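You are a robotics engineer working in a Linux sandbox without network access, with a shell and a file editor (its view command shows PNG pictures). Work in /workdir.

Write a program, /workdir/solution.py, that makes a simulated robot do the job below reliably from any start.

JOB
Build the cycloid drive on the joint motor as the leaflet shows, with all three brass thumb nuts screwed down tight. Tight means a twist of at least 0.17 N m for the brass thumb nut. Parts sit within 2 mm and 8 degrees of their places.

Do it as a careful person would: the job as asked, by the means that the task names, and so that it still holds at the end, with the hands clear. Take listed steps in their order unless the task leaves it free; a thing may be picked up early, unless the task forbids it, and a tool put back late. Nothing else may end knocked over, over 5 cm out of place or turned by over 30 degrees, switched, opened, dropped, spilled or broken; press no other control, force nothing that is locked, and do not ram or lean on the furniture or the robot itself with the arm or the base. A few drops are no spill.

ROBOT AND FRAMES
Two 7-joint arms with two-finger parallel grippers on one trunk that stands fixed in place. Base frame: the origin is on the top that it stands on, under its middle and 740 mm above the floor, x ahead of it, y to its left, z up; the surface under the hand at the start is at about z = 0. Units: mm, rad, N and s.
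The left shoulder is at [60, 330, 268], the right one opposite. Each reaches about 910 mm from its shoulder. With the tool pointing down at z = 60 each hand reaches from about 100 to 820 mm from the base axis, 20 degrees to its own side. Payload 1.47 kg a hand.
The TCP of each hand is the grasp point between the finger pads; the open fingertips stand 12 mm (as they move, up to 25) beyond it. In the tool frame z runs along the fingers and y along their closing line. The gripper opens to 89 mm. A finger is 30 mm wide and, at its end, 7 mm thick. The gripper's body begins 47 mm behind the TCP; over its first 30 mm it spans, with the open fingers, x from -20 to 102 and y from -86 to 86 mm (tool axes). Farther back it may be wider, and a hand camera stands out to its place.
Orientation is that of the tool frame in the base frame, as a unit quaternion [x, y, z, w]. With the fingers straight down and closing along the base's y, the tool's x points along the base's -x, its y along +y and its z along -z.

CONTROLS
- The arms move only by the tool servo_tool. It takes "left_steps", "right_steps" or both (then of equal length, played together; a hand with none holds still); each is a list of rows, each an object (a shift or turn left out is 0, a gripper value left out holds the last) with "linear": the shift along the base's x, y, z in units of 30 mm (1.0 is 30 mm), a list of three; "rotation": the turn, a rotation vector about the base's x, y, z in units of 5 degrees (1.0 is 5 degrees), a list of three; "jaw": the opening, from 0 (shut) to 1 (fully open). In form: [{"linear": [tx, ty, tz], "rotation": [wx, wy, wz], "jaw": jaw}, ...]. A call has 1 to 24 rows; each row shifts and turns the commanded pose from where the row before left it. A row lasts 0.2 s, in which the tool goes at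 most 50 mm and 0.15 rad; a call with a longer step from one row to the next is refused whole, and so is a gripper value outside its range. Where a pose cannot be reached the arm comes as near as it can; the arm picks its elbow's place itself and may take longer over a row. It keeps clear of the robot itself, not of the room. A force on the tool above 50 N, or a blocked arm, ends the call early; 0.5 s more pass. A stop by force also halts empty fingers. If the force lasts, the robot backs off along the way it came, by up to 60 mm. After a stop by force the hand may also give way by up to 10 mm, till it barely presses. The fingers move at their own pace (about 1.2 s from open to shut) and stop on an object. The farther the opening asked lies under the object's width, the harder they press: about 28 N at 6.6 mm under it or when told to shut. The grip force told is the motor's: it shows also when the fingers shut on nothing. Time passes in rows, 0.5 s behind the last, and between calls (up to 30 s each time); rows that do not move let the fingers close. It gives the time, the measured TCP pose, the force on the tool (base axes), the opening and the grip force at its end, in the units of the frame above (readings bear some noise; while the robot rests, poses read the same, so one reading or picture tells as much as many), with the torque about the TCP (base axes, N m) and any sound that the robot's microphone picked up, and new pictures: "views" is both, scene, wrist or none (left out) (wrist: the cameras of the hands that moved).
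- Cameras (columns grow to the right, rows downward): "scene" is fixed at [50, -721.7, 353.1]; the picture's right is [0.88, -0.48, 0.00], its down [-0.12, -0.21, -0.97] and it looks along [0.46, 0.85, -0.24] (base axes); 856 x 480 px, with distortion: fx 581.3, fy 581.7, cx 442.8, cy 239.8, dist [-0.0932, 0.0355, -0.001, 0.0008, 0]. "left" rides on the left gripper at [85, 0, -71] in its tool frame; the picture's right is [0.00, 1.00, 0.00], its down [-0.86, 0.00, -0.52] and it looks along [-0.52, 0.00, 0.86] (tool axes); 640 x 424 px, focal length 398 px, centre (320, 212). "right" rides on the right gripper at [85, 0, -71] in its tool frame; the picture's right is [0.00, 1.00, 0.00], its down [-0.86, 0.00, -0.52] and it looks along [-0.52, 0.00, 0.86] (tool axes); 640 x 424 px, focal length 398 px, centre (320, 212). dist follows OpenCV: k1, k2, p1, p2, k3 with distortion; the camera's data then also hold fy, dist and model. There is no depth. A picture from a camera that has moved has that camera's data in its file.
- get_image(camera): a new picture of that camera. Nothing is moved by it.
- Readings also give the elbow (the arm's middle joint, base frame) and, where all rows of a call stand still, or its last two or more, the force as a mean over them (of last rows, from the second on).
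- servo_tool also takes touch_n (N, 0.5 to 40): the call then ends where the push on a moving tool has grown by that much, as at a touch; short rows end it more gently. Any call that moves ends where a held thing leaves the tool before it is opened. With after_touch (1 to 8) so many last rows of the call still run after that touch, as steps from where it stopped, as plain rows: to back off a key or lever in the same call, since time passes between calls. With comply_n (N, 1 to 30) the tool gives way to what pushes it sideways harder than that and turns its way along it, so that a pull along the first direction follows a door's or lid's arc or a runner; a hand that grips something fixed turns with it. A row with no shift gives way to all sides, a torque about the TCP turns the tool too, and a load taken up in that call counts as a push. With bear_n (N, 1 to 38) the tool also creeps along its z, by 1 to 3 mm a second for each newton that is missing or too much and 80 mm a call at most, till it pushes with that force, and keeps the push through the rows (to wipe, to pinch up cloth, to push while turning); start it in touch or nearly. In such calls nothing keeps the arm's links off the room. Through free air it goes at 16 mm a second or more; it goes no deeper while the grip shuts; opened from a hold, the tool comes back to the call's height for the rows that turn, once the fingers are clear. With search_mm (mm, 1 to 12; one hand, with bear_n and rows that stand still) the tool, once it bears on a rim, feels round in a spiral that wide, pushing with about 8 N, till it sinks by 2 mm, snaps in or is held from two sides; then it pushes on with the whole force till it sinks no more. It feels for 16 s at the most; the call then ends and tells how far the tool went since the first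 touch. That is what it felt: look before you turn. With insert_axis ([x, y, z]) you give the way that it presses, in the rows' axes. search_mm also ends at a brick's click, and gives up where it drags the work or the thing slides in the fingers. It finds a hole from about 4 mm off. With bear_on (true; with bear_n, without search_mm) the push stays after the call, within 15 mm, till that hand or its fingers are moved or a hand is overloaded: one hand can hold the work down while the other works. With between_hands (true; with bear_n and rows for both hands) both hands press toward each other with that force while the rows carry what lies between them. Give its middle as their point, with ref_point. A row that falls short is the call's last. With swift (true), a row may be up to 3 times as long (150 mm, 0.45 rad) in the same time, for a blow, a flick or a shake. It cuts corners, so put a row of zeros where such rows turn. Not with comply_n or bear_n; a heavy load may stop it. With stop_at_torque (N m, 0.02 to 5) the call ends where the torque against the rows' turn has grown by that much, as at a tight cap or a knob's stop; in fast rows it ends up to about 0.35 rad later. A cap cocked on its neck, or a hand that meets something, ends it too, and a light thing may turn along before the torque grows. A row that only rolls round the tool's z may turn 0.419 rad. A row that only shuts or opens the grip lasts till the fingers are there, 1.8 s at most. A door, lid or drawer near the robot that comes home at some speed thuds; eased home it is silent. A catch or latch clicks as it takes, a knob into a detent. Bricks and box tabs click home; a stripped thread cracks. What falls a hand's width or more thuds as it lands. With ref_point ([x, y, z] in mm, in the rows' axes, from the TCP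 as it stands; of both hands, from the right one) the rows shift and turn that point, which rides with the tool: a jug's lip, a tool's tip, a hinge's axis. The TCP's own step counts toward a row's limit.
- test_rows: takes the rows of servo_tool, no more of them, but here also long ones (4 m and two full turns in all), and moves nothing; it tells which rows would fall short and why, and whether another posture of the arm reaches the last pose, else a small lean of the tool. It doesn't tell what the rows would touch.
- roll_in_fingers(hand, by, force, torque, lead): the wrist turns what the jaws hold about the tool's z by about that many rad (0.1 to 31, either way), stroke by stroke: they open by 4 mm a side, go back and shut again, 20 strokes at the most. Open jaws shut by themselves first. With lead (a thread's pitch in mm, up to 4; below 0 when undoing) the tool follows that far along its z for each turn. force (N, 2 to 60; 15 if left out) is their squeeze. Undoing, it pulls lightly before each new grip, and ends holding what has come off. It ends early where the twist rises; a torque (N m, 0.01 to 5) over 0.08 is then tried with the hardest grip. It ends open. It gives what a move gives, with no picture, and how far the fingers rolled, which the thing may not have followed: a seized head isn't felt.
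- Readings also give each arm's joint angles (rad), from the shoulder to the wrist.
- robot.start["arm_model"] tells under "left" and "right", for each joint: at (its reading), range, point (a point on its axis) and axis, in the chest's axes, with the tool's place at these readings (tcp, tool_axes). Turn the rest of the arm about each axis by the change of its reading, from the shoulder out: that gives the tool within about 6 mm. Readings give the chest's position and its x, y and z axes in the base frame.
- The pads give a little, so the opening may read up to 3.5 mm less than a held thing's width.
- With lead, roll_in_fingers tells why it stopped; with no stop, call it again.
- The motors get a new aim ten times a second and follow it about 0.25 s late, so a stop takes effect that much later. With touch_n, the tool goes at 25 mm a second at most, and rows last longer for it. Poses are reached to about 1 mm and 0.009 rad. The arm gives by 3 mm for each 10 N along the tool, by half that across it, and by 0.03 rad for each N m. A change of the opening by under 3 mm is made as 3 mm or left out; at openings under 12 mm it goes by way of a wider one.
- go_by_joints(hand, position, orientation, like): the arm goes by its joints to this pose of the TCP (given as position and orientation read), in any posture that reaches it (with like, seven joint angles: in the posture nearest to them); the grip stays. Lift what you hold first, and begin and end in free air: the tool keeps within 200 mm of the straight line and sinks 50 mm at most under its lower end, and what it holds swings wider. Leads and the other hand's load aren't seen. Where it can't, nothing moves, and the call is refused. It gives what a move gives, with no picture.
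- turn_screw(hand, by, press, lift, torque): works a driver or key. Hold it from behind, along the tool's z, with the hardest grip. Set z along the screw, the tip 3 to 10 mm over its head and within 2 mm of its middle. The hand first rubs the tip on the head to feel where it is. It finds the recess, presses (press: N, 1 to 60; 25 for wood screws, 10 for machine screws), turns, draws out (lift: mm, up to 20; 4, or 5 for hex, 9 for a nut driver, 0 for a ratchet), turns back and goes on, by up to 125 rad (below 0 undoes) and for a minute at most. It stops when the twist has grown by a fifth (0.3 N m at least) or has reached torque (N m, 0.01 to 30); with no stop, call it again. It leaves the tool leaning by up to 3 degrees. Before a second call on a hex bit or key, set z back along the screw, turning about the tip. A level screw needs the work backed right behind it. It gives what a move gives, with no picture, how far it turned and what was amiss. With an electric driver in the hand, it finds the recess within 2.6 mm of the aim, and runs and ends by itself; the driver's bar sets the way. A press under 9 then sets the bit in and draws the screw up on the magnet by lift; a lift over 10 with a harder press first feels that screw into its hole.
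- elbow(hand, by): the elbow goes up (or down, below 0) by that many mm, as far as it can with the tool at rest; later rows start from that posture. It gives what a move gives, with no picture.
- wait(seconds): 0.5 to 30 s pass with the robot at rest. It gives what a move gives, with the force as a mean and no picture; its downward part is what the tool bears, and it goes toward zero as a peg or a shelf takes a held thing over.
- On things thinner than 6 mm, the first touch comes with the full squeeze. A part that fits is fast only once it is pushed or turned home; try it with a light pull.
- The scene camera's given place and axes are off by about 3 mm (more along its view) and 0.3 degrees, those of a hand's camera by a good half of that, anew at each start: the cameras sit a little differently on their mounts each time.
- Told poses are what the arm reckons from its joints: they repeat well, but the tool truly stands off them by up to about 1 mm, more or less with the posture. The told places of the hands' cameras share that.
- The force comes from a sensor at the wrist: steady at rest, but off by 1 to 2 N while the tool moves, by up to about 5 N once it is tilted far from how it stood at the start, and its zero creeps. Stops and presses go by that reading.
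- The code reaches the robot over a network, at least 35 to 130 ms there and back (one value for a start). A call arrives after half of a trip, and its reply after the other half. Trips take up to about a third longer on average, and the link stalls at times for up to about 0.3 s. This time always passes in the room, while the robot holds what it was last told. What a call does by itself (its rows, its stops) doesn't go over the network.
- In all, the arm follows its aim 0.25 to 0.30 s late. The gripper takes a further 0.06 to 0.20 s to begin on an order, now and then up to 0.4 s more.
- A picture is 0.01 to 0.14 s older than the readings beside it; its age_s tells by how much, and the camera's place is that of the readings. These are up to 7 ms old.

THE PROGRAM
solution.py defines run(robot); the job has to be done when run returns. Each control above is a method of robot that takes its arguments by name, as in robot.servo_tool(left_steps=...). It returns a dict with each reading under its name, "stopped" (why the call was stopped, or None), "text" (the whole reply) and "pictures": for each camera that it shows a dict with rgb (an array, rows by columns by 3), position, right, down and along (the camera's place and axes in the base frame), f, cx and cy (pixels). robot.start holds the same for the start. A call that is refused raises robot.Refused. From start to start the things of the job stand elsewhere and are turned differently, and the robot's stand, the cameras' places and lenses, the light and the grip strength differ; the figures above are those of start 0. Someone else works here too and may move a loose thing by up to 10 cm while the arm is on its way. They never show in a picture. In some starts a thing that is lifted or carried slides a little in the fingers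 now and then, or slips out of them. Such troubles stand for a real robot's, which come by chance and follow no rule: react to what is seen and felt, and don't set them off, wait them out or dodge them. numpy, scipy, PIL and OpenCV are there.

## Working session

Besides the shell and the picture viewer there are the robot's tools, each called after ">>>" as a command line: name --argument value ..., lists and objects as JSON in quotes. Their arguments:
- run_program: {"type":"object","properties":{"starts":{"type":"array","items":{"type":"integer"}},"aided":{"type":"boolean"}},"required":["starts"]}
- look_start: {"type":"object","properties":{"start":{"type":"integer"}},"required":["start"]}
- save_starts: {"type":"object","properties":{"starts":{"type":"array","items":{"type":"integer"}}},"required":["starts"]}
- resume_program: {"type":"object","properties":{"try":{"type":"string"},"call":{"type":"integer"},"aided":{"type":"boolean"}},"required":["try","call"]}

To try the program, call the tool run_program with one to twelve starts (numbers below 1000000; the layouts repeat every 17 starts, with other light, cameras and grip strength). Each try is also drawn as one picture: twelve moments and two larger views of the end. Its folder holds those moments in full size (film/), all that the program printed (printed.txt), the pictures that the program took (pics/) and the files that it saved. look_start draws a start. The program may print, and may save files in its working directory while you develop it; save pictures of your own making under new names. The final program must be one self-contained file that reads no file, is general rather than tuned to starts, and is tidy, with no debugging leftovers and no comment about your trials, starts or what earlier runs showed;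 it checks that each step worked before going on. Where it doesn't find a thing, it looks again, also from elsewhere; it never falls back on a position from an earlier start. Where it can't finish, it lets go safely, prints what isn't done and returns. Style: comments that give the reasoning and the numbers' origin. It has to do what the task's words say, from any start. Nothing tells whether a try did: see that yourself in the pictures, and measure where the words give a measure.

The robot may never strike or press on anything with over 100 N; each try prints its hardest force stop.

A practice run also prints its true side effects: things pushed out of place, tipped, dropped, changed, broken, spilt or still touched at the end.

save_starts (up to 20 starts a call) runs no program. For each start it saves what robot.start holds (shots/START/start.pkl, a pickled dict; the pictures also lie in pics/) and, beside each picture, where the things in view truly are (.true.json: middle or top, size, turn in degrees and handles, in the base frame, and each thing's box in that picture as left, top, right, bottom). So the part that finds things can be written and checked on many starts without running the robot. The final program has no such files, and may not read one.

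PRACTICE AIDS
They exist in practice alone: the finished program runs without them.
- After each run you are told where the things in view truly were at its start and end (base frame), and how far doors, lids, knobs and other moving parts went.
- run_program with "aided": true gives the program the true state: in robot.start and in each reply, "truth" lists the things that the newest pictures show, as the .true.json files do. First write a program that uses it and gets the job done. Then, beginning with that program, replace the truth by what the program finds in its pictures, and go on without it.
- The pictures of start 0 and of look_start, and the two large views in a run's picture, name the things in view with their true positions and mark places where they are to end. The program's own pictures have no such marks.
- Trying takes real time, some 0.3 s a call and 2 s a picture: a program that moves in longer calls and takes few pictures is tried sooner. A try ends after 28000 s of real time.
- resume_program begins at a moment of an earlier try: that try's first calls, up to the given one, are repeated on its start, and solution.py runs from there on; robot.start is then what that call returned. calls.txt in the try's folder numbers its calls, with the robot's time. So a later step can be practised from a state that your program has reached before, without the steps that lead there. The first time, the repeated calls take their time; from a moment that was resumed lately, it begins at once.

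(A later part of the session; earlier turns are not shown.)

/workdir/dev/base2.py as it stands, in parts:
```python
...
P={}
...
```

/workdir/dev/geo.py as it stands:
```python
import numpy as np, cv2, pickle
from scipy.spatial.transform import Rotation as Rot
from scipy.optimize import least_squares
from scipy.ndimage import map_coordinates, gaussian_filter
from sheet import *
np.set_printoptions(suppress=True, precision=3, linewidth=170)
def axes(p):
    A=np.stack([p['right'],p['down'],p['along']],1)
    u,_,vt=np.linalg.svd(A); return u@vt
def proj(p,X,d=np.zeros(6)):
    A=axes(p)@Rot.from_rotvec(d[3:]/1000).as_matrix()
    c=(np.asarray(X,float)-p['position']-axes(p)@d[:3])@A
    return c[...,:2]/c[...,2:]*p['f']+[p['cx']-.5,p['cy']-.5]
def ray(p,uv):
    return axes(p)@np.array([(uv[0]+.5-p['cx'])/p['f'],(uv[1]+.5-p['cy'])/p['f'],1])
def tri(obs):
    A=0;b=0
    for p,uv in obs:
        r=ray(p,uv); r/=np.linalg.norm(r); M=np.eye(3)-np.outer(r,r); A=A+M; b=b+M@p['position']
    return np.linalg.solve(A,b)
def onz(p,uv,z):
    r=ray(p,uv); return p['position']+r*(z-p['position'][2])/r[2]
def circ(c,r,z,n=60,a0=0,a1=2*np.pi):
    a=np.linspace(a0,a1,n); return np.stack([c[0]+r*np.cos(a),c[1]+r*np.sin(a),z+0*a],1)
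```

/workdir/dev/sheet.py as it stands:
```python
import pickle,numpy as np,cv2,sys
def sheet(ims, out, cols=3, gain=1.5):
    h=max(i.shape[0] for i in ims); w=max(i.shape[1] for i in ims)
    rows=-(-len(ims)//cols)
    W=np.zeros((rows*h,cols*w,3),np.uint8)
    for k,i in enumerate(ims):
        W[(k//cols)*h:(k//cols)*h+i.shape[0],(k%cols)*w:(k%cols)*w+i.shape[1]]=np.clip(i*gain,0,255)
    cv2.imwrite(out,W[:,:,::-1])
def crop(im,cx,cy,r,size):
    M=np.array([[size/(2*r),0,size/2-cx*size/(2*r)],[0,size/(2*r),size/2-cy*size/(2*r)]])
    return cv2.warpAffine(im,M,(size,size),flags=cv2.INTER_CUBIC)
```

```bash
cd /workdir; cat solution.py; python3 -c "
import pickle
s=pickle.load(open('shots/0/start.pkl','rb'))
print(s.keys())
print(s['arm_model'])
print(s['text'])
"
```

```text
import numpy as np, cv2, pickle
from scipy.spatial.transform import Rotation as Rot
np.set_printoptions(suppress=True, precision=3, linewidth=170)
DOWN = np.diag([-1., 1., -1.])
CAM_P = np.array([85., 0, -70.5])
def Rz(a): return Rot.from_rotvec([0,0,a]).as_matrix()
def Ry(a): return Rot.from_rotvec([0,a,0]).as_matrix()
def Rx(a): return Rot.from_rotvec([a,0,0]).as_matrix()
TILT = np.arctan2(.5165,.8563)
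P={}
def brief(o, side):
    return ' | '.join(l for l in o['text'].split('\n') if not l.startswith(('left' if side=='right' else 'right','chest')) and 'elbow' not in l and 'joint angles' not in l).replace(side+'_','')
class Arm:
    def __init__(s, robot, side):
        s.r, s.side = robot, side
        s.take(robot.start); s.sync()
    def sync(s): s.cp, s.cR = s.p.copy(), s.R.copy()
    def take(s, o):
        s.o = o
        s.p = np.array(o[s.side+'_position'], float)
        s.R = Rot.from_quat(o[s.side+'_orientation']).as_matrix()
        s.w = o[s.side+'_gripper_width']
        s.f = np.array(o[s.side+'_force'])
        s.q = np.array(o[s.side+'_joint angles'])
        return o
    def rows(s, p, R, step=45., jaw=None, turn=.14):
        d = np.asarray(p, float) - s.cp
        w = Rot.from_matrix(R @ s.cR.T).as_rotvec()
        n = int(max(1, np.ceil(np.linalg.norm(d)/step), np.ceil(np.linalg.norm(w)/turn)))
        row = {'linear': list(d/n/30), 'rotation': list(np.degrees(w)/n/5)}
        if jaw is not None: row['jaw'] = jaw/89
        return [dict(row) for _ in range(n)]
    def play(s, rows, **k):
        for i in range(0, len(rows), 24):
            o = s.take(s.r.servo_tool(**{s.side+'_steps': rows[i:i+24]}, **k))
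            if o['stopped']: break
        return o
    def go(s, p, R=None, step=45., jaw=None, say=False, **k):
        R = s.cR if R is None else R
        p=np.array(p,float)
        o = s.play(s.rows(p, R, step, jaw), **k)
        e = s.p - p
        print(s.side, 'go', np.round(p,1), 'err', np.round(e,2), 'rot', np.round(Rot.from_matrix(s.R@R.T).as_rotvec()*1000), 'q', s.q.round(2), 'F',s.f,'w',s.w,'t', o['t'], o['stopped'] or '')
        if say: print('   ',brief(o,s.side))
        s.cp,s.cR=p,R
        if o['stopped'] or np.linalg.norm(e)>3: s.sync()
        return o
    def jaw(s,w):
        o=s.play([{'jaw':w/89}]); print('jaw',w,'->',s.w,o[s.side+'_finger_force'],s.f,s.p,o['t'],o['stopped'] or ''); return o
    def pic(s,name):
        p = s.r.get_image(camera=s.side)['pictures'][s.side]; p['tcp']=s.p; p['R']=s.R; p['w']=s.w; P[name]=p
        pickle.dump(P, open('P.pkl','wb'))
        return p
    def cam_to(s, target, dist, yaw=0., pitch=0.):
        R = Rz(yaw) @ Ry(TILT - pitch) @ DOWN
        along = R @ np.array([-np.sin(TILT), 0, np.cos(TILT)])
        c = np.asarray(target, float) - dist*along
        return c - R @ CAM_P, R

M=np.array([334.7,30.0])
def run(robot):
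    L, R = Arm(robot,'left'), Arm(robot,'right')
    def truth(a,name,near):
        T=robot.get_image(camera=a.side)['truth']
        c=min((t for t in T if t['name']==name),key=lambda t:np.hypot(*(np.array(t['centre'][:2])-near)))
        print(c); return np.array(c['centre'][:2],float),c['yaw']
    def pick(a,name,near,yaw,z,w,tag):
        Y=Rz(yaw)@DOWN
        a.go([*near,170],Y,jaw=w+14); c,y=truth(a,name,near)
        if np.hypot(*(c-near))<20: c=np.array(near)
        a.go([*c,z+40]); a.pic(tag+'_hover'); a.go([*c,z],step=10); a.jaw(0); z=a.p[2]; a.go([*c,170]); 
        if tag: a.pic(tag+'_held')
        return y,z
    def put(a,xy,yaw,z,top,w,tag,f=5,let=True):
        a.go([*xy,170],Rz(yaw)@DOWN); a.go([*xy,z+top+4],step=15); a.pic(tag+'_over')
        a.go([*xy,z-3],step=3,touch_n=f); print('  >>>',tag,'above seat',round(a.p[2]-z,1))
        if not let: return
        if a.p[2]-z>1.2:
            a.play([{}]*4,bear_n=12,search_mm=3); a.sync(); print('>>>',brief(a.o,a.side)); print('  >>>',tag,'above seat',round(a.p[2]-z,1))
        a.pic(tag+'_in'); a.jaw(w+6); a.go([*xy,170]); a.pic(tag+'_after')
    y,z=pick(R,'three-armed cover',(453.4,-169.9),-.3,33,47,'cov'); put(R,M,-.3+np.radians(-90-y),z+70,30,47,'cov')
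    R.go([420,-380,250],Rz(-1)@DOWN)
    y,z=pick(L,'brass thumb nut',(262,131),-2,27.5,24,'nut')
    put(L,M+63*np.array([np.cos(2*np.pi/3),np.sin(2*np.pi/3)]),-3,z+76,16,24,'nut',let=False)
    L.pic('nut_on')
    for i in range(4):
        L.take(robot.roll_in_fingers(hand='left',by=25,force=15,torque=.25,lead=1)); print('>>>',brief(L.o,'left')); L.pic(f'nut_{i}')
        if L.o['stopped']: break
    L.sync(); L.go(L.p+[0,0,60]); L.pic('nut_after')
dict_keys(['stopped', 'text', 't', 'left_position', 'left_orientation', 'left_force', 'left_torque', 'left_gripper_width', 'left_finger_force', 'left_joint angles', 'left_elbow', 'right_position', 'right_orientation', 'right_force', 'right_torque', 'right_gripper_width', 'right_finger_force', 'right_joint angles', 'right_elbow', 'chest position', 'chest axes', 'pictures', 'arm_model'])
{'left': {'at': [-1.31214, -0.50737, 0.9334, 1.86052, 0.40073, 1.59785, 2.7084], 'range': [[-3.05433, 3.05433], [-2.02458, 2.05949], [-3.05433, 3.05433], [-0.05236, 3.15905], [-3.05433, 3.05433], [-1.65806, 3.10669], [-3.05433, 3.05433]], 'point': [[60.0, 330.0, 0.0], [60.0, 330.0, 0.0], [23.6, 192.4, 256.1], [71.4, 208.0, 271.3], [393.1, 323.2, 352.0], [393.1, 323.2, 352.0], [462.1, 355.1, 255.0]], 'axis': [[0.0, 0.0, -1.0], [-0.9667, 0.2557, 0.0], [0.1243, 0.4697, -0.8741], [-0.3956, 0.8313, 0.3905], [-0.9076, -0.419, -0.0274], [-0.4192, 0.9079, 0.0005], [-0.0001, -0.0006, 1.0]], 'slides': [False, False, False, False, False, False, False], 'tcp': [462.1, 355.2, 105.2], 'tool_axes': [[-1.0, 0.0005, -0.0001], [0.0005, 1.0, 0.0006], [0.0001, 0.0006, -1.0]]}, 'right': {'at': [0.51854, 0.16616, 0.18989, 1.43571, -0.03124, 1.5427, -2.43456], 'range': [[-3.05433, 3.05433], [-2.02458, 2.05949], [-3.05433, 3.05433], [-0.05236, 3.15905], [-3.05433, 3.05433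], [-1.65806, 3.10669], [-3.05433, 3.05433]], 'point': [[60.0, -330.0, 0.0], [60.0, -330.0, 0.0], [102.1, -306.0, 289.0], [141.3, -272.2, 280.5], [404.9, -50.3, 348.2], [404.9, -50.3, 348.2], [462.7, -0.9, 251.2]], 'axis': [[0.0, 0.0, 1.0], [-0.4956, 0.8686, 0.0], [0.1437, 0.082, 0.9862], [-0.6484, 0.7607, 0.0312], [0.7602, 0.6491, -0.0282], [-0.6494, 0.7605, 0.0001], [-0.0001, 0.0, -1.0]], 'slides': [False, False, False, False, False, False, False], 'tcp': [462.7, -0.9, 101.4], 'tool_axes': [[-1.0, 0.0003, 0.0001], [0.0003, 1.0, 0.0], [-0.0001, 0.0, -1.0]]}}
t: 0.0
left_position: [462.1, 354.9, 373.3]
left_orientation: [0.001, 1.0, 0.0, 0.0]
left_force: [0.0, 0.0, 0.0]
left_torque: [0.0, 0.0, 0.0]
left_gripper_width: 88.7
left_finger_force: 0.0
left_joint angles: [-1.312, -0.508, 0.934, 1.861, 0.401, 1.597, 2.709]
left_elbow: [71.0, 208.0, 539.0]
right_position: [462.8, -1.0, 369.3]
right_orientation: [0.0, 1.0, 0.0, 0.0]
right_force: [0.0, 0.0, 0.0]
right_torque: [0.0, 0.0, 0.0]
right_gripper_width: 88.7
right_finger_force: 0.0
right_joint angles: [0.518, 0.166, 0.19, 1.436, -0.031, 1.543, -2.435]
right_elbow: [140.9, -271.9, 547.9]
chest position: [0.0, 0.1, 268.1]
chest axes: [[1.0, -0.0004, 0.0], [0.0004, 1.0, 0.0], [0.0, 0.0, 1.0]]
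```

```bash
cd /workdir; python3 - <<'E'
import pickle,json,glob,numpy as np
for i in range(17):
    seen={}
    for f in sorted(glob.glob(f'shots/{i}/pics/*.true.json')):
        for t in json.load(open(f)):
            seen[(t['name'],tuple(np.round(t['centre'][:2]).astype(int)))]=t['yaw']
    s=pickle.load(open(f'shots/{i}/start.pkl','rb'))
    out={}
    for (n,c),y in seen.items(): out.setdefault(n.split()[-1] if 'bearing' not in n else n[:5],[]).append((int(c[0]),int(c[1])))
    print(i,np.round(s['left_position']),np.round(s['right_position']),out)
E
ls shots/0/pics; head -c 900 shots/0/pics/000_right.true.json
```

```text
000_left.json
000_left.png
000_left.true.json
000_right.json
000_right.png
000_right.true.json
000_scene.json
000_scene.png
000_scene.true.json
{"time_s": 0.0, "things": [{"name": "bronze roller", "centre": [397.0, 255.0, 7.0], "size": [14.0, 14.0, 14.0], "yaw": -110.0, "tilt": 0, "foot_top_z": [0.0, 14.0], "box": [575, 0, 597, 7]}, {"name": "bronze roller", "centre": [221.0, 187.0, 7.0], "size": [14.0, 14.0, 14.0], "yaw": 35.0, "tilt": 0, "foot_top_z": [0.0, 14.0]}, {"name": "bronze roller", "centre": [553.0, 264.0, 7.0], "size": [14.0, 14.0, 14.0], "yaw": 132.0, "tilt": 0, "foot_top_z": [0.0, 14.0], "box": [540, 143, 557, 158]}, {"name": "bronze roller", "centre": [360.0, 454.0, 7.0], "size": [14.0, 14.0, 14.0], "yaw": 80.0, "tilt": 0, "foot_top_z": [0.0, 14.0]}, {"name": "bronze roller", "centre": [363.0, 354.0, 7.0], "size": [14.0, 14.0, 14.0], "yaw": -90.0, "tilt": 0, "foot_top_z": [0.0, 14.0]}, {"name": "bronze roller", "centre": [425.0, 188.0, 7.0], "size": [14.0, 14.0, 14.0], "yaw": -5.0, "tilt": 0, "foot_top_z": [0.0, 1Traceback (most recent call last):
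  File "<stdin>", line 6, in <module>
TypeError: string indices must be integers, not 'str'
```

View /workdir/start0/pics/000_right.png

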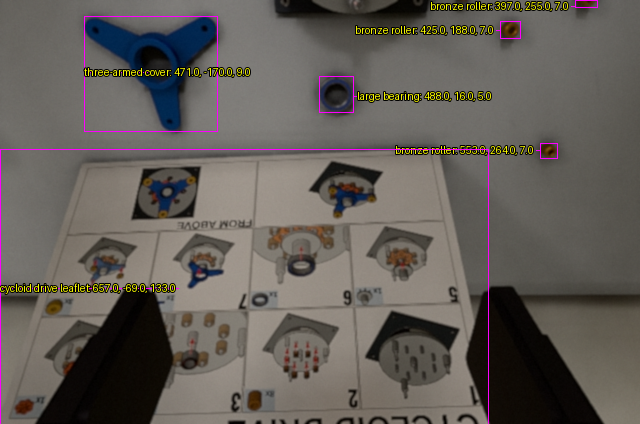

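View /workdir/start0/pics/000_scene.png

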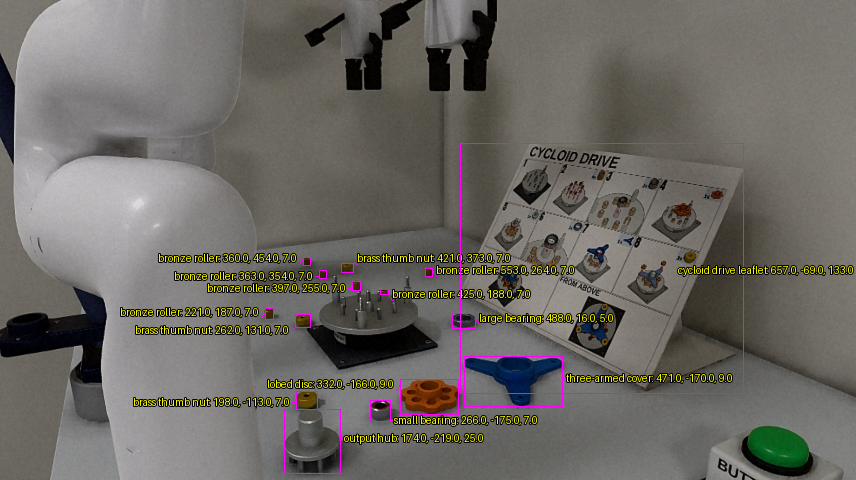

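```bash
cd /workdir; python3 - <<'E'
import pickle,json,glob,numpy as np
L={}
for i in range(17):
    seen={}
    for f in sorted(glob.glob(f'shots/{i}/pics/*.true.json')):
        for t in json.load(open(f))['things']:
            seen[(t['name'],tuple(np.round(t['centre'][:2]).astype(int)))]=t['yaw']
    s=pickle.load(open(f'shots/{i}/start.pkl','rb'))
    out={}
    for (n,c),y in seen.items(): out.setdefault(n.split()[-1] if 'bearing' not in n else n[:5],[]).append((int(c[0]),int(c[1])))
    L[i]=seen
    print(i,np.round(s['left_position']),np.round(s['right_position']),str(out).replace(' ',''))
pickle.dump(L,open('dev/layouts.pkl','wb'))
E
cat runs/007_start0/printed.txt | cut -c1-400 | tail -40
```

```text
0 [462. 355. 373.] [463.  -1. 369.] {'roller':[(397,255),(221,187),(553,264),(360,454),(363,354),(425,188)],'small':[(266,-175)],'large':[(488,16)],'disc':[(332,-166)],'hub':[(174,-219)],'cover':[(471,-170)],'nut':[(198,-113),(421,373),(262,131)],'leaflet':[(657,-69)]}
1 [334. 204. 359.] [ 373. -121.  311.] {'roller':[(448,132),(381,278),(196,221),(323,224),(523,53),(491,-8),(277,272),(470,45)],'small':[(141,55)],'large':[(136,-182)],'disc':[(347,-124)],'hub':[(331,-236)],'cover':[(474,-185)],'nut':[(277,149),(315,416),(208,93)]}
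2 [308. 241. 385.] [319. -31. 378.] {'roller':[(523,314),(448,249),(379,285),(397,169),(288,376),(224,348),(414,384),(487,314)],'small':[(142,-224)],'large':[(297,-312)],'disc':[(480,131)],'hub':[(174,-156)],'cover':[(435,-174)],'nut':[(456,47),(220,114),(347,469)]}
3 [388. 253. 288.] [384. -76. 381.] {'roller':[(545,184),(160,367),(482,256),(436,323),(434,76),(332,140),(332,278),(203,150)],'small':[(462,-9)],'large':[(400,-331)],'disc':[(218,-94)],'hub':[(264,-262)],'cover':[(478,-127)],'nut':[(507,-13),(410,199),(174,201)]}
4 [352. 173. 352.] [ 446. -123.  290.] {'roller':[(492,-87),(459,245),(530,175),(524,136),(243,232),(222,302),(633,230),(290,250)],'small':[(522,34)],'large':[(194,-211)],'disc':[(245,146)],'hub':[(238,-103)],'cover':[(401,-148)],'nut':[(371,343),(449,149),(421,260)]}
5 [318. 228. 384.] [390. -39. 298.] {'roller':[(304,99),(175,121),(399,130),(292,356),(466,-145),(223,-82),(205,268),(481,139)],'small':[(338,-343)],'large':[(510,-24)],'disc':[(204,-177)],'hub':[(141,-12)],'cover':[(458,-266)],'nut':[(232,114),(150,233),(212,325)]}
6 [392. 246. 283.] [382. -88. 366.] {'roller':[(286,249),(412,161),(439,334),(214,-70),(451,-24),(357,201)],'small':[(222,50)],'large':[(161,-21)],'disc':[(238,-178)],'hub':[(442,-303)],'cover':[(417,-182)],'nut':[(570,298),(468,226),(462,29)],'leaflet':[(668,20)]}
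7 [370. 278. 330.] [318. -36. 369.] {'roller':[(513,153),(417,346),(234,119),(316,421),(449,231),(158,63),(505,92)],'small':[(459,21)],'large':[(382,-236)],'disc':[(501,-83)],'hub':[(400,-108)],'cover':[(246,-39)],'nut':[(463,287),(505,6),(297,303)],'leaflet':[(664,130)]}
8 [438. 266. 300.] [ 361. -152.  383.] {'roller':[(361,112),(179,27),(219,186),(278,171),(191,-46),(212,-7),(418,314),(318,129)],'small':[(480,-165)],'large':[(235,-295)],'disc':[(494,-40)],'hub':[(123,-213)],'cover':[(398,-293)],'nut':[(377,-136),(190,269),(306,225)]}
9 [384.  72. 368.] [ 316. -231.  375.] {'roller':[(286,-186),(183,246),(283,81),(436,47),(522,-46),(149,239),(233,250),(299,304)],'small':[(326,-372)],'large':[(215,-81)],'disc':[(158,38)],'hub':[(147,-242)],'cover':[(421,-329)],'nut':[(380,209),(514,38),(460,-91)]}
10 [409. 493. 292.] [388.  55. 319.] {'roller':[(290,248),(388,290),(335,340),(328,465),(176,21),(187,318)],'large':[(163,-91)],'disc':[(86,-200)],'hub':[(439,23)],'cover':[(340,-152)],'nut':[(457,123),(161,95),(271,372)],'leaflet':[(609,98)]}
11 [463. 429. 281.] [386. -61. 340.] {'roller':[(364,208),(210,3),(453,74),(164,288),(388,-136),(433,153),(272,277),(405,203)],'large':[(167,-57)],'disc':[(295,-185)],'hub':[(157,-246)],'cover':[(545,-267)],'nut':[(351,130),(404,303),(427,256)],'leaflet':[(630,74)]}
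12 [443. 365. 330.] [391.  20. 371.] {'roller':[(417,260),(312,120),(495,371),(209,362),(444,-99),(162,182),(351,426)],'small':[(86,-27)],'large':[(169,24)],'disc':[(443,32)],'hub':[(160,-224)],'cover':[(336,-223)],'nut':[(350,248),(372,151),(251,242)],'leaflet':[(619,-7)]}
13 [350. 303. 376.] [384. -74. 363.] {'roller':[(229,239),(405,-196),(397,27),(442,121),(226,-145),(305,168),(345,205),(125,135)],'small':[(152,3)],'large':[(253,50)],'disc':[(487,-63)],'hub':[(495,-291)],'cover':[(286,-241)],'nut':[(157,58),(299,227),(447,304)]}
14 [367. 137. 368.] [ 364. -145.  333.] {'roller':[(480,116),(128,241),(150,-46),(249,259),(177,237),(201,-127),(203,84),(363,223)],'small':[(167,10)],'large':[(187,-345)],'disc':[(83,-140)],'hub':[(350,-266)],'cover':[(414,-65)],'nut':[(385,88),(318,262),(242,132)]}
15 [338. 317. 358.] [390. -36. 334.] {'roller':[(164,229),(440,46),(562,344),(437,408),(344,260),(441,110),(394,248),(277,483)],'small':[(478,-8)],'large':[(377,-107)],'disc':[(212,-53)],'hub':[(284,-158)],'cover':[(455,-243)],'nut':[(295,276),(384,424),(266,424)]}
16 [425. 183. 282.] [ 422. -189.  278.] {'roller':[(409,46),(246,265),(365,129),(400,123),(293,108),(373,53),(201,16),(520,43)],'small':[(206,-135)],'large':[(179,-239)],'disc':[(329,-267)],'hub':[(508,-76)],'cover':[(476,-285)],'nut':[(148,-39),(341,211),(421,242)]}
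right go [ 453.4 -169.9  170. ] err [ 0.9 -0.5  0.7] rot [1. 6. 1.] q [ 0.23 -0.07  0.15  2.29  0.02  0.92 -2.47] F [ 0.6  0.  -0.2] w 60.9 t 248.6 
{'name': 'three-armed cover', 'centre': [471.0, -170.0, 9.0], 'size': [131.0, 116.0, 18.0], 'yaw': -89.0, 'tilt': 0, 'foot_top_z': [0.0, 18.0]}
right go [ 453.4 -169.9   73. ] err [ 0.2 -0.2  0.4] rot [-2.  2.  1.] q [ 0.24  0.12  0.15  2.4  -0.03  0.63 -2.43] F [0.2 0.2 0.3] w 60.9 t 250.7 
right go [ 453.4 -169.9   33. ] err [ 0.3 -1.1  0.7] rot [-2.  2. -1.] q [ 0.24  0.22  0.14  2.41 -0.07  0.51 -2.41] F [0.3 0.6 0.2] w 60.9 t 252.2 
jaw 0 -> 48.8 26.9 [0.1 0.5 0.8] [ 453.7 -170.9   33.9] 254.2 
right go [ 453.4 -169.9  170. ] err [-0.6 -1.   0.3] rot [-1.  4. -1.] q [ 0.22 -0.08  0.16  2.3   0.01  0.92 -2.47] F [ 0.5  0.4 -0.8] w 48.8 t 255.6 
right go [334.7  30.  170. ] err [ 0.  -0.6  0.2] rot [3. 6. 6.] q [ 0.47  0.01  0.45  2.2   0.    0.93 -1.92] F [ 0.3  0.3 -0.8] w 48.8 t 257.5 
right go [334.7  30.  137.9] err [-0.3 -1.3 -0.1] rot [3. 6. 6.] q [ 0.47  0.07  0.45  2.25 -0.03  0.83 -1.89] F [-0.1  0.1 -1. ] w 48.8 t 258.7 
right go [334.7  30.  100.9] err [-0.4 -0.8 21.7] rot [3. 4. 4.] q [ 0.48  0.1   0.45  2.26 -0.05  0.79 -1.87] F [-0.4  0.6  0.7] w 48.8 t 261.0 stopped in row 8 (right hand): the force on the tool changed by as much as was asked; the commanded pose now lies on the row's line, as far along as the tool got
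  >>> cov above seat 18.7
>>> t: 264.1 | position: [334.4, 29.9, 103.2] | orientation: [0.145, 0.989, -0.001, -0.006] | force: [-0.5, -0.1, 0.8] | mean force: [-1.91, -0.09, 4.07] | torque: [-0.12, 0.09, 0.02] | gripper_width: 48.8 | finger_force: 27.1 | right joints allow a turn about the tool's z of: [4.887, -1.222] | the right tool went since the first touch: [0.1, 0.1, -18.7] | stopped in row 4 (right hand): it sank an
  >>> cov above seat -0.7
jaw 53 -> 53.2 0.1 [0.5 0.3 0.2] [334.5  30.  103.2] 265.2 
right go [334.7  30.  170. ] err [0.1 0.  0.1] rot [ 4. -3. -0.] q [ 0.46  0.02  0.46  2.2   0.    0.93 -1.94] F [ 0.7  0.4 -0.3] w 53.2 t 266.2 
right go [ 420. -380.  250.] err [ 0.5  1.1 -0.1] rot [ 1. -7.  1.] q [ 0.02 -0.38 -0.13  2.35 -0.05  1.16 -2.23] F [0.3 0.4 0.2] w 53.2 t 269.7 
left go [262. 131. 170.] err [-0.4 -0.8 -0.2] rot [ 0.  0. -1.] q [-0.07 -0.83  0.79  2.71  0.61  1.17  1.4 ] F [-0.8 -0.7  0.4] w 38.1 t 271.3 
{'name': 'brass thumb nut', 'centre': [262.0, 131.0, 7.0], 'size': [24.0, 24.0, 13.0], 'yaw': -130.0, 'tilt': 0, 'foot_top_z': [0.0, 13.0]}
left go [262.  131.   67.5] err [-0.1  0.4 -0.2] rot [-2.  3. -1.] q [-0.15 -0.54  1.06  2.85  0.75  0.73  1.38] F [-0.2 -0.5  0. ] w 38.1 t 272.6 
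left go [262.  131.   27.5] err [ 0.4 -0.3  0.1] rot [4. 0. 0.] q [-0.33 -0.34  1.29  2.86  0.73  0.49  1.41] F [-0.3 -0.6  0.3] w 38.1 t 274.1 
jaw 0 -> 23.1 28.1 [ 0.  -0.7  0. ] [262.5 130.7  27.6] 275.7 
left go [262. 131. 170.] err [-0.1  0.5 -1.3] rot [ 1. -2.  0.] q [-0.06 -0.83  0.78  2.71  0.6   1.16  1.4 ] F [-0.6 -0.7 -0.5] w 23.1 t 277.9 
left go [303.2  84.6 170. ] err [ 0.1   1.14 -0.3 ] rot [-2. -0.  1.] q [-0.   -0.48  0.75  2.56  0.39  0.98  0.61] F [-0.3 -0.2 -0.2] w 23.1 t 281.0 
left go [303.2  84.6 123.6] err [-0.2   1.14 -0.4 ] rot [-2. -0.  1.] q [-0.03 -0.37  0.83  2.62  0.38  0.81  0.64] F [ 0.1 -0.5 -0.5] w 23.1 t 282.4 
left go [303.2  84.6 100.6] err [ 0.5  -0.26  9.6 ] rot [-2. -0.  1.] q [-0.04 -0.33  0.85  2.64  0.36  0.75  0.66] F [-0.4 -0.6  0.5] w 23.1 t 284.4 stopped in row 7 (left hand): the force on the tool changed by as much as was asked; the commanded pose now lies on the row's line, as far along as the tool got
  >>> nut above seat 6.6
>>> t: 347.6 | position: [304.2, 84.2, 108.0] | orientation: [0.194, 0.981, 0.004, -0.002] | force: [-0.1, -0.7, -0.1] | mean force: [-0.1, -0.87, -0.51] | torque: [0.12, -0.01, 0.0] | gripper_width: 35.5 | finger_force: 0.0 | fingers rolled: 19.373 | strokes: 7
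>>> t: 408.1 | position: [304.2, 84.2, 105.7] | orientation: [0.194, 0.981, 0.004, 0.003] | force: [-0.4, -0.4, -0.3] | mean force: [-0.32, -0.53, -0.26] | torque: [0.07, -0.04, 0.0] | gripper_width: 35.5 | finger_force: 0.1 | fingers rolled: 15.708 | strokes: 6
>>> t: 460.2 | position: [304.1, 84.6, 105.0] | orientation: [0.997, 0.078, 0.004, 0.0] | force: [-0.4, -0.5, -0.2] | mean force: [-0.39, -0.43, -0.19] | torque: [0.07, -0.04, 0.0] | gripper_width: 35.5 | finger_force: 0.1 | fingers rolled: 4.712 | strokes: 6 | stopped: the twist at the wrist rose to the torque asked for
left go [304.1  84.6 165. ] err [ 0.   0.1 -0.2] rot [ 0. -2. -0.] q [ 0.97 -0.35 -0.18  2.58 -0.09  0.9   1.02] F [-0.5 -0.6 -0.1] w 35.5 t 461.3 
```

```bash
mkdir -p /workdir/dev/old && cd /workdir/dev && mv ba*.py ba*.pkl vis0.py geo.py old/ && cp old/base2.py . && cat > motion.py <<'E'
import cv2
import numpy as np
from scipy.ndimage import gaussian_filter, map_coordinates
from scipy.spatial.transform import Rotation

TURN = 2 * np.pi
SHOULDER = {'left': np.array([60., 330.]), 'right': np.array([60., -330.])}
FULL_OPENING = 89.


def unit(angle):
    return np.stack([np.cos(angle), np.sin(angle)], -1)


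def bearing(vector):
    return np.arctan2(vector[1], vector[0])


def wrap(angle, period=TURN):
    return (angle + period / 2) % period - period / 2


def spin(vector):
    return Rotation.from_rotvec(vector).as_matrix()


def attitude(yaw, lean=0.):
    """Tool axes with the camera on the side that yaw points to; a lean lifts the camera's side."""
    return spin([0, 0, yaw]) @ spin([0, -lean, 0]) @ np.diag([1., -1., -1.])


class Arm:
    def __init__(self, robot, side):
        self.robot, self.side, self.shoulder = robot, side, SHOULDER[side]
        self.read(robot.start)
        self.aim_here()

    def read(self, reply):
        self.reply = reply
        self.place = np.array(reply[self.side + '_position'], float)
        self.axes = Rotation.from_quat(reply[self.side + '_orientation']).as_matrix()
        self.width = reply[self.side + '_gripper_width']
        self.joints = np.array(reply[self.side + '_joint angles'])
        return reply['stopped']

    def aim_here(self):
        """Rows count from the commanded pose; after a stop that is where the tool stands."""
        self.aim = self.place.copy(), self.axes.copy()

    def pose(self):
        place, axes = self.aim
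        yaw = np.arctan2(axes[0, 1], -axes[1, 1])
        expected = bearing(place[:2] - self.shoulder) + self.joints[6] * (1 if self.side == 'left' else -1)
        return np.r_[place, expected + wrap(yaw - expected), np.arctan2(axes[2, 0], -axes[2, 2])]

    def rows(self, poses, opening=None):
        (place, axes), rows = self.aim, []
        for pose in poses:
            goal = attitude(*pose[3:])
            turn = Rotation.from_matrix(goal @ axes.T).as_rotvec()
            rows.append({'linear': list((pose[:3] - place) / 30), 'rotation': list(np.degrees(turn) / 5)})
            if opening is not None:
                rows[-1]['jaw'] = min(opening / FULL_OPENING, 1.)
            place, axes = pose[:3], goal
        return rows

    def arc(self, start, goal, step=40., turn=.13):
        """Poses from start to goal that swing round the shoulder, so that the arm never folds on the way."""
        polar = [np.r_[np.hypot(*(p[:2] - self.shoulder)), bearing(p[:2] - self.shoulder), p[2:]] for p in (start, goal)]
        d = polar[1] - polar[0]
        length = np.linalg.norm([d[0], d[1] * max(polar[0][0], polar[1][0]), d[2]])
        count = int(np.ceil(max(length / step, np.hypot(*d[3:]) / turn, 1)))
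        way = polar[0] + np.arange(1, count + 1)[:, None] / count * d
        return list(np.c_[self.shoulder + way[:, :1] * unit(way[:, 1]), way[:, 2:]])

    def follow(self, poses, opening=None, **options):
        for first in range(0, len(poses), 24):
            part = poses[first:first + 24]
            stopped = self.read(self.robot.servo_tool(**{self.side + '_steps': self.rows(part, opening)}, **options))
            self.aim = part[-1][:3].copy(), attitude(*part[-1][3:])
            if stopped or np.linalg.norm(self.place - self.aim[0]) > 4:
                self.aim_here()
                return stopped or 'fell short'
        return None
E
cat > exp_survey.py <<'E'

import pickle
np.set_printoptions(suppress=True, precision=2, linewidth=170)
def run(robot):
    A={s:Arm(robot,s) for s in SHOULDER}; P={}; T={}
    def go(a,*pose):
        r=a.follow(a.arc(a.pose(),np.array(pose,float)),opening=0); print(a.side,pose,r,a.place,a.joints,a.reply[a.side+'_elbow'],a.reply['t'])
    def pic(a,name):
        o=robot.get_image(camera=a.side); p=o['pictures'][a.side]; p.update(tcp=a.place,R=a.axes,w=a.width,side=a.side); P[name]=p
        for t in o.get('truth',[]): T[t['name'],tuple(t['centre'])]=t
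    L,R=A['left'],A['right']
    for a in (L,R):
        p=a.pose(); print(p); go(a,p[0],p[1],340,p[3],0)
    go(R,400,-330,340,0,0)
    for k,pose in enumerate([(540,330,340,0,.35),(340,340,330,0,0),(340,80,330,-.3,0),(540,80,340,0,.35)]):
        go(L,*pose); pic(L,f'L{k}')
    go(L,400,330,340,0,0)
    for k,pose in enumerate([(340,-300,330,0,0),(340,-80,330,.3,0),(540,-40,340,0,.35),(540,-260,340,0,.35)]):
        go(R,*pose); pic(R,f'R{k}')
    pickle.dump((P,list(T.values())),open('P.pkl','wb'))
E
cat motion.py exp_survey.py > ../solution.py
```

```text
(no output)
```

>>> run_program --starts '[0,4]' --aided true

```text
start 0: the program ran to its end; ended at 31 s after 22 calls; force stops 0; side effects: none; picture: runs/008_start0/film.png
truly, at the start (base frame, mm): bronze roller middle [397.0, 255.0, 7.0], turned -110.0 degrees; bronze roller middle [221.0, 187.0, 7.0], turned 35.0 degrees; bronze roller middle [553.0, 264.0, 7.0], turned 132.0 degrees; bronze roller middle [360.0, 454.0, 7.0], turned 80.0 degrees; bronze roller middle [363.0, 354.0, 7.0], turned -90.0 degrees; bronze roller middle [425.0, 188.0, 7.0], turned -5.0 degrees; small bearing middle [266.0, -175.0, 7.0], turned 74.0 degrees; large bearing middle [488.0, 16.0, 5.0], turned -72.0 degrees; lobed disc middle [332.0, -166.0, 9.0], turned -86.0 degrees; output hub middle [174.0, -219.0, 25.0], turned 143.0 degrees; three-armed cover middle [471.0, -170.0, 9.0], turned -89.0 degrees; brass thumb nut middle [198.0, -113.0, 7.0], turned 128.0 degrees; brass thumb nut middle [421.0, 373.0, 7.0], turned -65.0 degrees; brass thumb nut middle [262.0, 131.0, 7.0], turned -130.0 degrees; cycloid drive leaflet middle [657.0, -69.0, 133.0], turned -88.0 degrees
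truly, at the end (base frame, mm): bronze roller middle [397.0, 255.0, 7.0], turned -110.0 degrees; bronze roller middle [221.0, 187.0, 7.0], turned 35.0 degrees; bronze roller middle [553.0, 264.0, 7.0], turned 132.0 degrees; bronze roller middle [392.0, 136.0, 7.0], turned -126.0 degrees; bronze roller middle [360.0, 454.0, 7.0], turned 80.0 degrees; bronze roller middle [363.0, 354.0, 7.0], turned -90.0 degrees; bronze roller middle [425.0, 188.0, 7.0], turned -5.0 degrees; small bearing middle [266.0, -175.0, 7.0], turned 74.0 degrees; large bearing middle [488.0, 16.0, 5.0], turned -72.0 degrees; lobed disc middle [332.0, -166.0, 9.0], turned -86.0 degrees; output hub middle [174.0, -219.0, 25.0], turned 143.0 degrees; three-armed cover middle [471.0, -170.0, 9.0], turned -89.0 degrees; brass thumb nut middle [198.0, -113.0, 7.0], turned 128.0 degrees; brass thumb nut middle [421.0, 373.0, 7.0], turned -65.0 degrees; brass thumb nut middle [262.0, 131.0, 7.0], turned -130.0 degrees; cycloid drive leaflet middle [657.0, -69.0, 133.0], turned -88.0 degrees
[462.1  354.9  373.3    3.14   0.  ]
left (np.float64(462.1), np.float64(354.9), 340, np.float64(3.1395926542564596), 0) None [462.1 355.2 339.7] [-1.29 -0.53  0.95  1.96  0.42  1.51  2.7 ] [68.1, 202.3, 537.1] 1.4
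[462.8   -1.   369.3    3.14   0.  ]
right (np.float64(462.8), np.float64(-1.0), 340, np.float64(3.141592653589793), 0) None [462.8  -1.1 340. ] [ 0.51  0.15  0.19  1.54 -0.03  1.46 -2.44] [138.0, -275.2, 549.9] 2.8
right (400, -330, 340, 0, 0) None [ 399.2 -329.9  340.6] [-0.01 -0.47  0.01  2.17  0.    1.44  0.  ] [-27.0, -329.0, 553.0] 9.0
left (540, 330, 340, 0, 0.35) None [540.  330.1 340. ] [-0.63 -0.32  0.55  2.11  0.23  0.96 -0.17] [36.0, 279.0, 560.1] 15.2
left (340, 340, 330, 0, 0) None [339.4 340.8 329.4] [-0.58 -0.75  0.35  2.33  0.24  1.52 -0.32] [-67.8, 226.1, 516.0] 17.2
left (340, 80, 330, -0.3, 0) None [339.4  79.7 330.1] [-0.41 -0.61  0.84  2.08  0.44  1.51  0.01] [-53.3, 239.0, 527.9] 19.5
left (540, 80, 340, 0, 0.35) None [539.7  81.3 340.2] [-1.03 -0.32  1.4   1.85  0.21  1.03  0.34] [60.9, 232.0, 549.1] 21.4
left (400, 330, 340, 0, 0) None [399.5 330.5 339.4] [-0.76 -0.58  0.55  2.16  0.3   1.49 -0.3 ] [-10.9, 225.0, 537.0] 23.8
right (340, -300, 330, 0, 0) None [ 339.5 -300.3  329.7] [ 0.02 -0.68  0.06  2.34  0.04  1.48  0.07] [-84.1, -330.1, 528.9] 25.0
right (340, -80, 330, 0.3, 0) None [339.6 -79.7 329.6] [ 0.22 -0.39  0.41  2.1   0.15  1.4   0.28] [-11.1, -324.1, 556.8] 27.3
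right (540, -40, 340, 0, 0.35) None [539.9 -39.6 340.9] [ 0.12  0.06  0.5   1.76 -0.26  1.06  0.71] [118.9, -297.0, 558.1] 29.1
right (540, -260, 340, 0, 0.35) None [ 539.7 -260.2  339.5] [-0.06 -0.25  0.2   2.09  0.    0.95  0.14] [37.1, -317.9, 564.9] 31.0

start 4: the program ran to its end; ended at 31 s after 22 calls; force stops 0; side effects: none; picture: runs/008_start4/film.png
truly, at the start (base frame, mm): bronze roller middle [492.0, -87.0, 7.0], turned 83.0 degrees; bronze roller middle [459.0, 245.0, 7.0], turned -134.0 degrees; bronze roller middle [530.0, 175.0, 7.0], turned -61.0 degrees; bronze roller middle [524.0, 136.0, 7.0], turned -28.0 degrees; bronze roller middle [243.0, 232.0, 7.0], turned 103.0 degrees; bronze roller middle [222.0, 302.0, 7.0], turned 145.0 degrees; bronze roller middle [633.0, 230.0, 7.0], turned -46.0 degrees; bronze roller middle [290.0, 250.0, 7.0], turned -132.0 degrees; small bearing middle [522.0, 34.0, 7.0], turned -115.0 degrees; large bearing middle [194.0, -211.0, 5.0], turned -41.0 degrees; lobed disc middle [245.0, 146.0, 9.0], turned 72.0 degrees; output hub middle [238.0, -103.0, 25.0], turned -160.0 degrees; three-armed cover middle [401.0, -148.0, 9.0], turned -87.0 degrees; brass thumb nut middle [371.0, 343.0, 7.0], turned 103.0 degrees; brass thumb nut middle [449.0, 149.0, 7.0], turned 71.0 degrees; brass thumb nut middle [421.0, 260.0, 7.0], turned -174.0 degrees
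truly, at the end (base frame, mm): bronze roller middle [492.0, -87.0, 7.0], turned 83.0 degrees; bronze roller middle [459.0, 245.0, 7.0], turned -134.0 degrees; bronze roller middle [530.0, 175.0, 7.0], turned -61.0 degrees; bronze roller middle [524.0, 136.0, 7.0], turned -28.0 degrees; bronze roller middle [243.0, 232.0, 7.0], turned 103.0 degrees; bronze roller middle [222.0, 302.0, 7.0], turned 145.0 degrees; bronze roller middle [633.0, 230.0, 7.0], turned -46.0 degrees; bronze roller middle [290.0, 250.0, 7.0], turned -132.0 degrees; small bearing middle [522.0, 34.0, 7.0], turned -115.0 degrees; large bearing middle [194.0, -211.0, 5.0], turned -41.0 degrees; lobed disc middle [245.0, 146.0, 9.0], turned 72.0 degrees; output hub middle [238.0, -103.0, 25.0], turned -160.0 degrees; three-armed cover middle [401.0, -148.0, 9.0], turned -87.0 degrees; brass thumb nut middle [371.0, 343.0, 7.0], turned 103.0 degrees; brass thumb nut middle [449.0, 149.0, 7.0], turned 71.0 degrees; brass thumb nut middle [421.0, 260.0, 7.0], turned -174.0 degrees
[351.7  172.8  351.5   -3.14  -0.  ]
left (np.float64(351.7), np.float64(172.8), 340, np.float64(-3.141592653589794), 0) None [351.5 173.1 340.2] [ 1.09 -0.56 -0.43  2.18 -0.23  1.49 -2.41] [24.8, 444.0, 541.2] 1.3
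[ 446.3  -123.2   289.9     3.14   -0.  ]
right (np.float64(446.3), np.float64(-123.2), 340, np.float64(3.1415946535897934), 0) None [ 446.6 -122.8  340.3] [ 0.77 -0.14 -0.25  1.87 -0.04  1.41 -2.62] [75.9, -333.1, 564.9] 2.5
right (400, -330, 340, 0, 0) None [ 399.9 -330.2  340.7] [ 0.18 -0.48 -0.14  2.17 -0.06  1.45  0.06] [-25.0, -353.0, 552.0] 8.7
left (540, 330, 340, 0, 0.35) None [540.4 329.9 339.8] [ 0.4  -0.29 -0.35  2.11 -0.13  0.95  0.1 ] [34.0, 360.0, 563.2] 14.9
left (340, 340, 330, 0, 0) None [340.3 340.6 329.8] [ 0.34 -0.72 -0.26  2.33 -0.17  1.5   0.16] [-79.9, 395.1, 522.9] 16.8
left (340, 80, 330, -0.3, 0) None [339.5  80.5 329.6] [ 0.63 -0.35  0.09  2.1   0.03  1.4   0.4 ] [15.9, 357.0, 560.9] 19.3
left (540, 80, 340, 0, 0.35) None [541.   81.  340.2] [ 0.48 -0.03  0.06  1.85 -0.21  1.02  0.63] [98.1, 307.0, 561.9] 21.3
left (400, 330, 340, 0, 0) None [400.3 330.9 340. ] [ 0.32 -0.49 -0.25  2.16 -0.12  1.45  0.12] [-23.1, 372.0, 551.0] 23.9
right (340, -300, 330, 0, 0) None [ 339.8 -299.9  330. ] [ 0.2  -0.68 -0.06  2.34 -0.04  1.48  0.14] [-81.0, -360.9, 528.9] 25.1
right (340, -80, 330, 0.3, 0) None [340.2 -79.4 330.3] [ 0.4  -0.36  0.27  2.09  0.09  1.4   0.34] [2.0, -339.2, 559.9] 27.4
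right (540, -40, 340, 0, 0.35) None [540.6 -40.  341.1] [ 0.3   0.05  0.32  1.76 -0.24  1.06  0.71] [116.9, -295.2, 557.9] 29.3
right (540, -260, 340, 0, 0.35) None [ 539.2 -260.5  339.5] [ 0.11 -0.25  0.05  2.1  -0.05  0.95  0.18] [38.2, -329.8, 564.9] 31.2
```

```bash
cd /workdir/dev && python3 - <<'E'
import pickle; from sheet import *
P,T=pickle.load(open('../runs/008_start0/P.pkl','rb'))
sheet([p['rgb'] for p in P.values()],'../pics/s.png',3,1.4)
print(len(T),[ (t['name'][-6:],t['centre'][:2]) for t in T if 'roller' in t['name']])
E
```

```text
17 [('roller', [397.0, 255.0]), ('roller', [221.0, 187.0]), ('roller', [553.0, 264.0]), ('roller', [392.0, 136.0]), ('roller', [360.0, 454.0]), ('roller', [363.0, 354.0]), ('roller', [425.0, 188.0]), ('roller', [102.0, 256.0])]
```

View /workdir/pics/s.png

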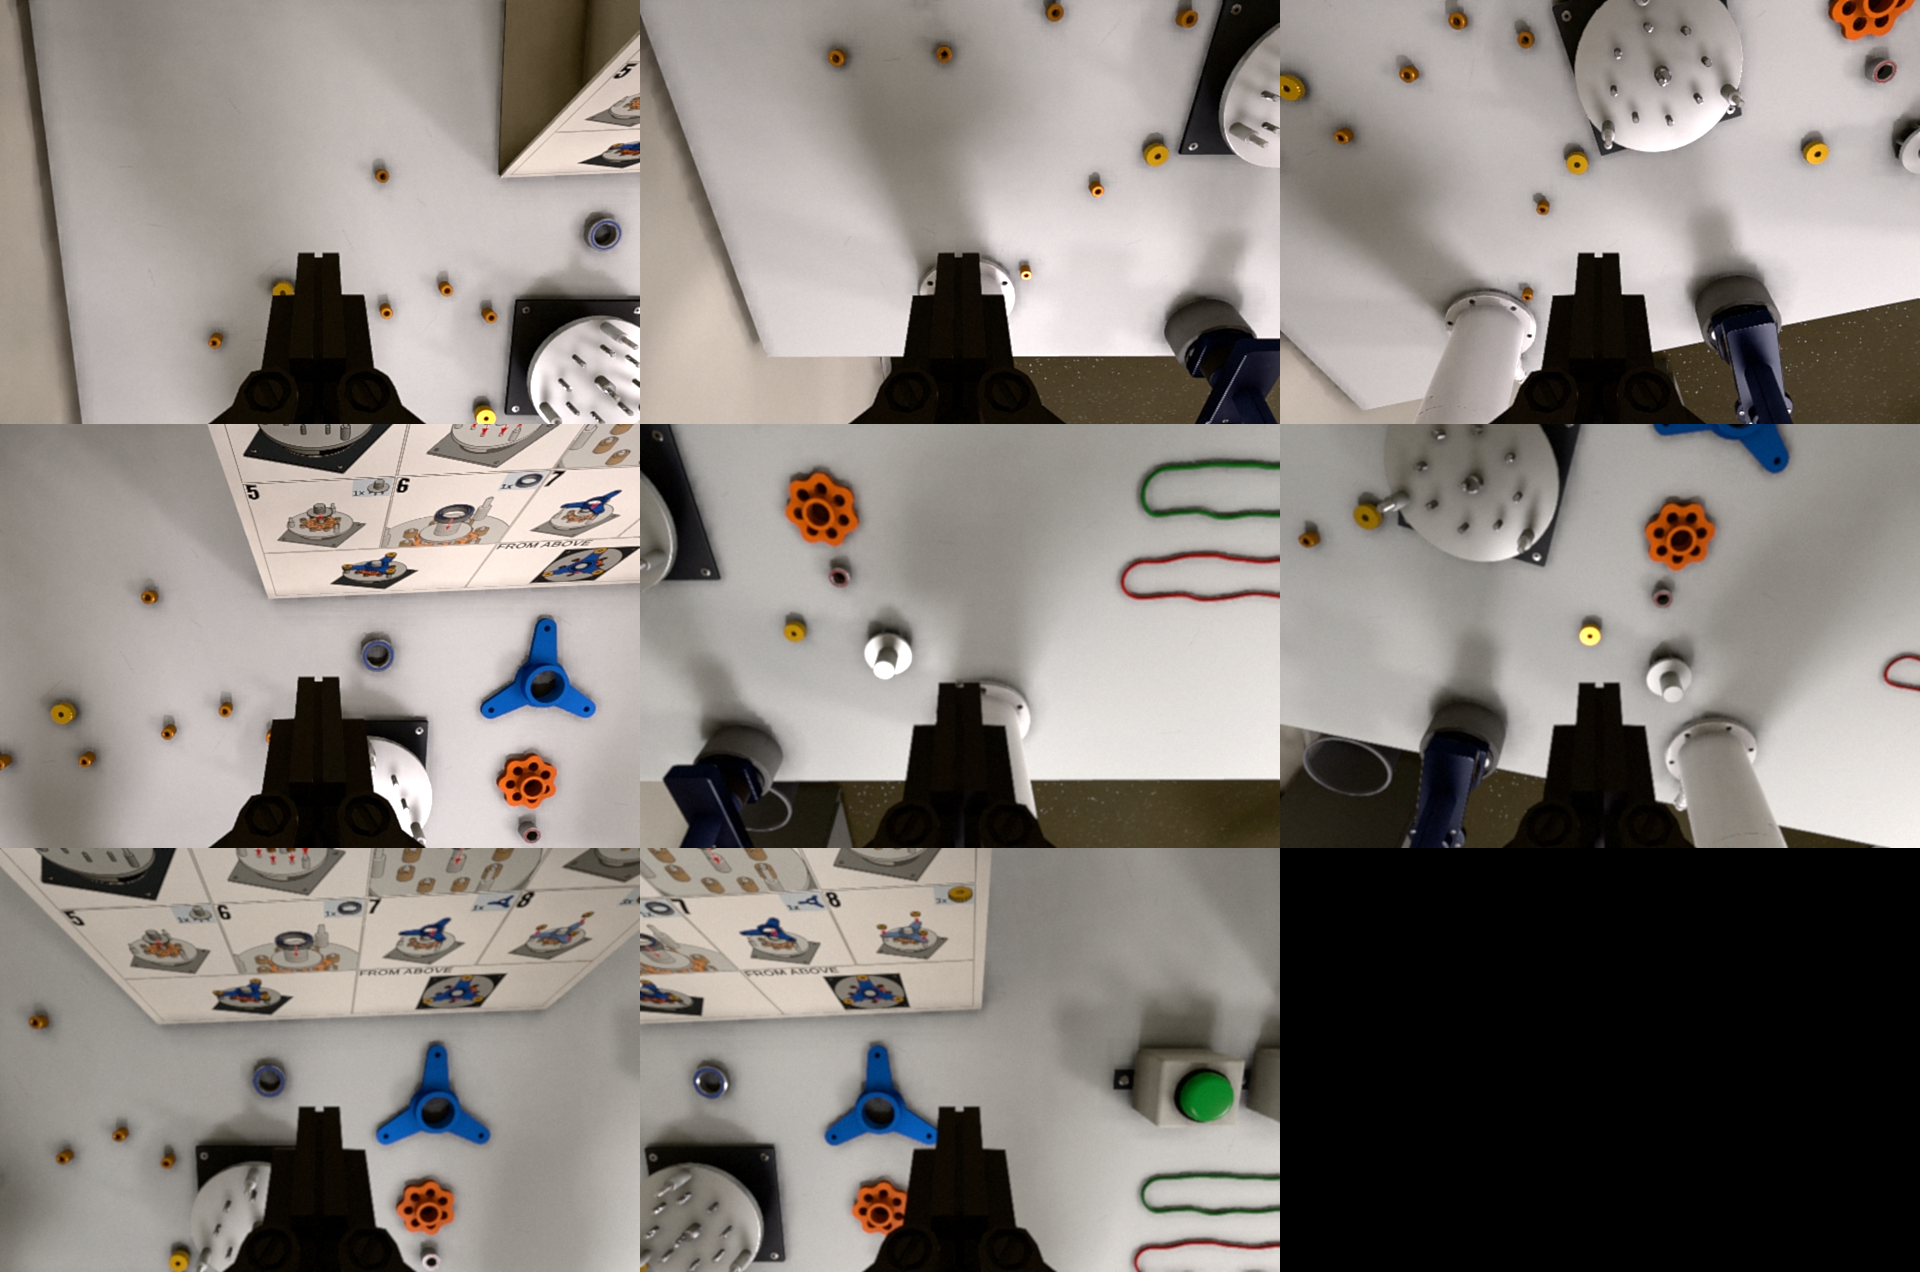

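```bash
cd /workdir/dev && cat > exp_reach.py <<'E'

import pickle
np.set_printoptions(suppress=True, precision=2, linewidth=170)
def run(robot):
    A={s:Arm(robot,s) for s in SHOULDER}
    def go(a,*pose): a.follow(a.arc(a.pose(),np.array(pose,float)),opening=30)
    L,R=A['left'],A['right']
    go(R,420,-380,300,0,0); go(L,420,380,300,0,0)
    out={}
    for xy in [(102,256),(86,-27),(83,-140),(123,-213),(160,367),(128,241),(125,135),(86,-200)]:
        for a in (L,R):
            az=bearing(np.array(xy)-a.shoulder)
            for lean in (0,-.25,-.45,.4):
                s=''
                for rel in np.radians(np.arange(-150,151,30)):
                    g=np.array([*xy,28,az+rel,lean]); top=g+[0,0,120,0,0]
                    way=a.arc(a.pose(),top,step=120,turn=.5)+[g]
                    t=robot.test_rows(**{a.side+'_steps':a.rows(way)})['text']
                    out[xy,a.side,lean,round(rel,2)]=t
                    s+='o' if 'every row' in t else 'B' if 'body' in t else 'j'
                print(xy,a.side[0],round(np.degrees(az)),lean,s,end=' | ')
            print()
    pickle.dump(out,open('T.pkl','wb'))
E
cat motion.py exp_reach.py > ../solution.py
```

```text
(no output)
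```

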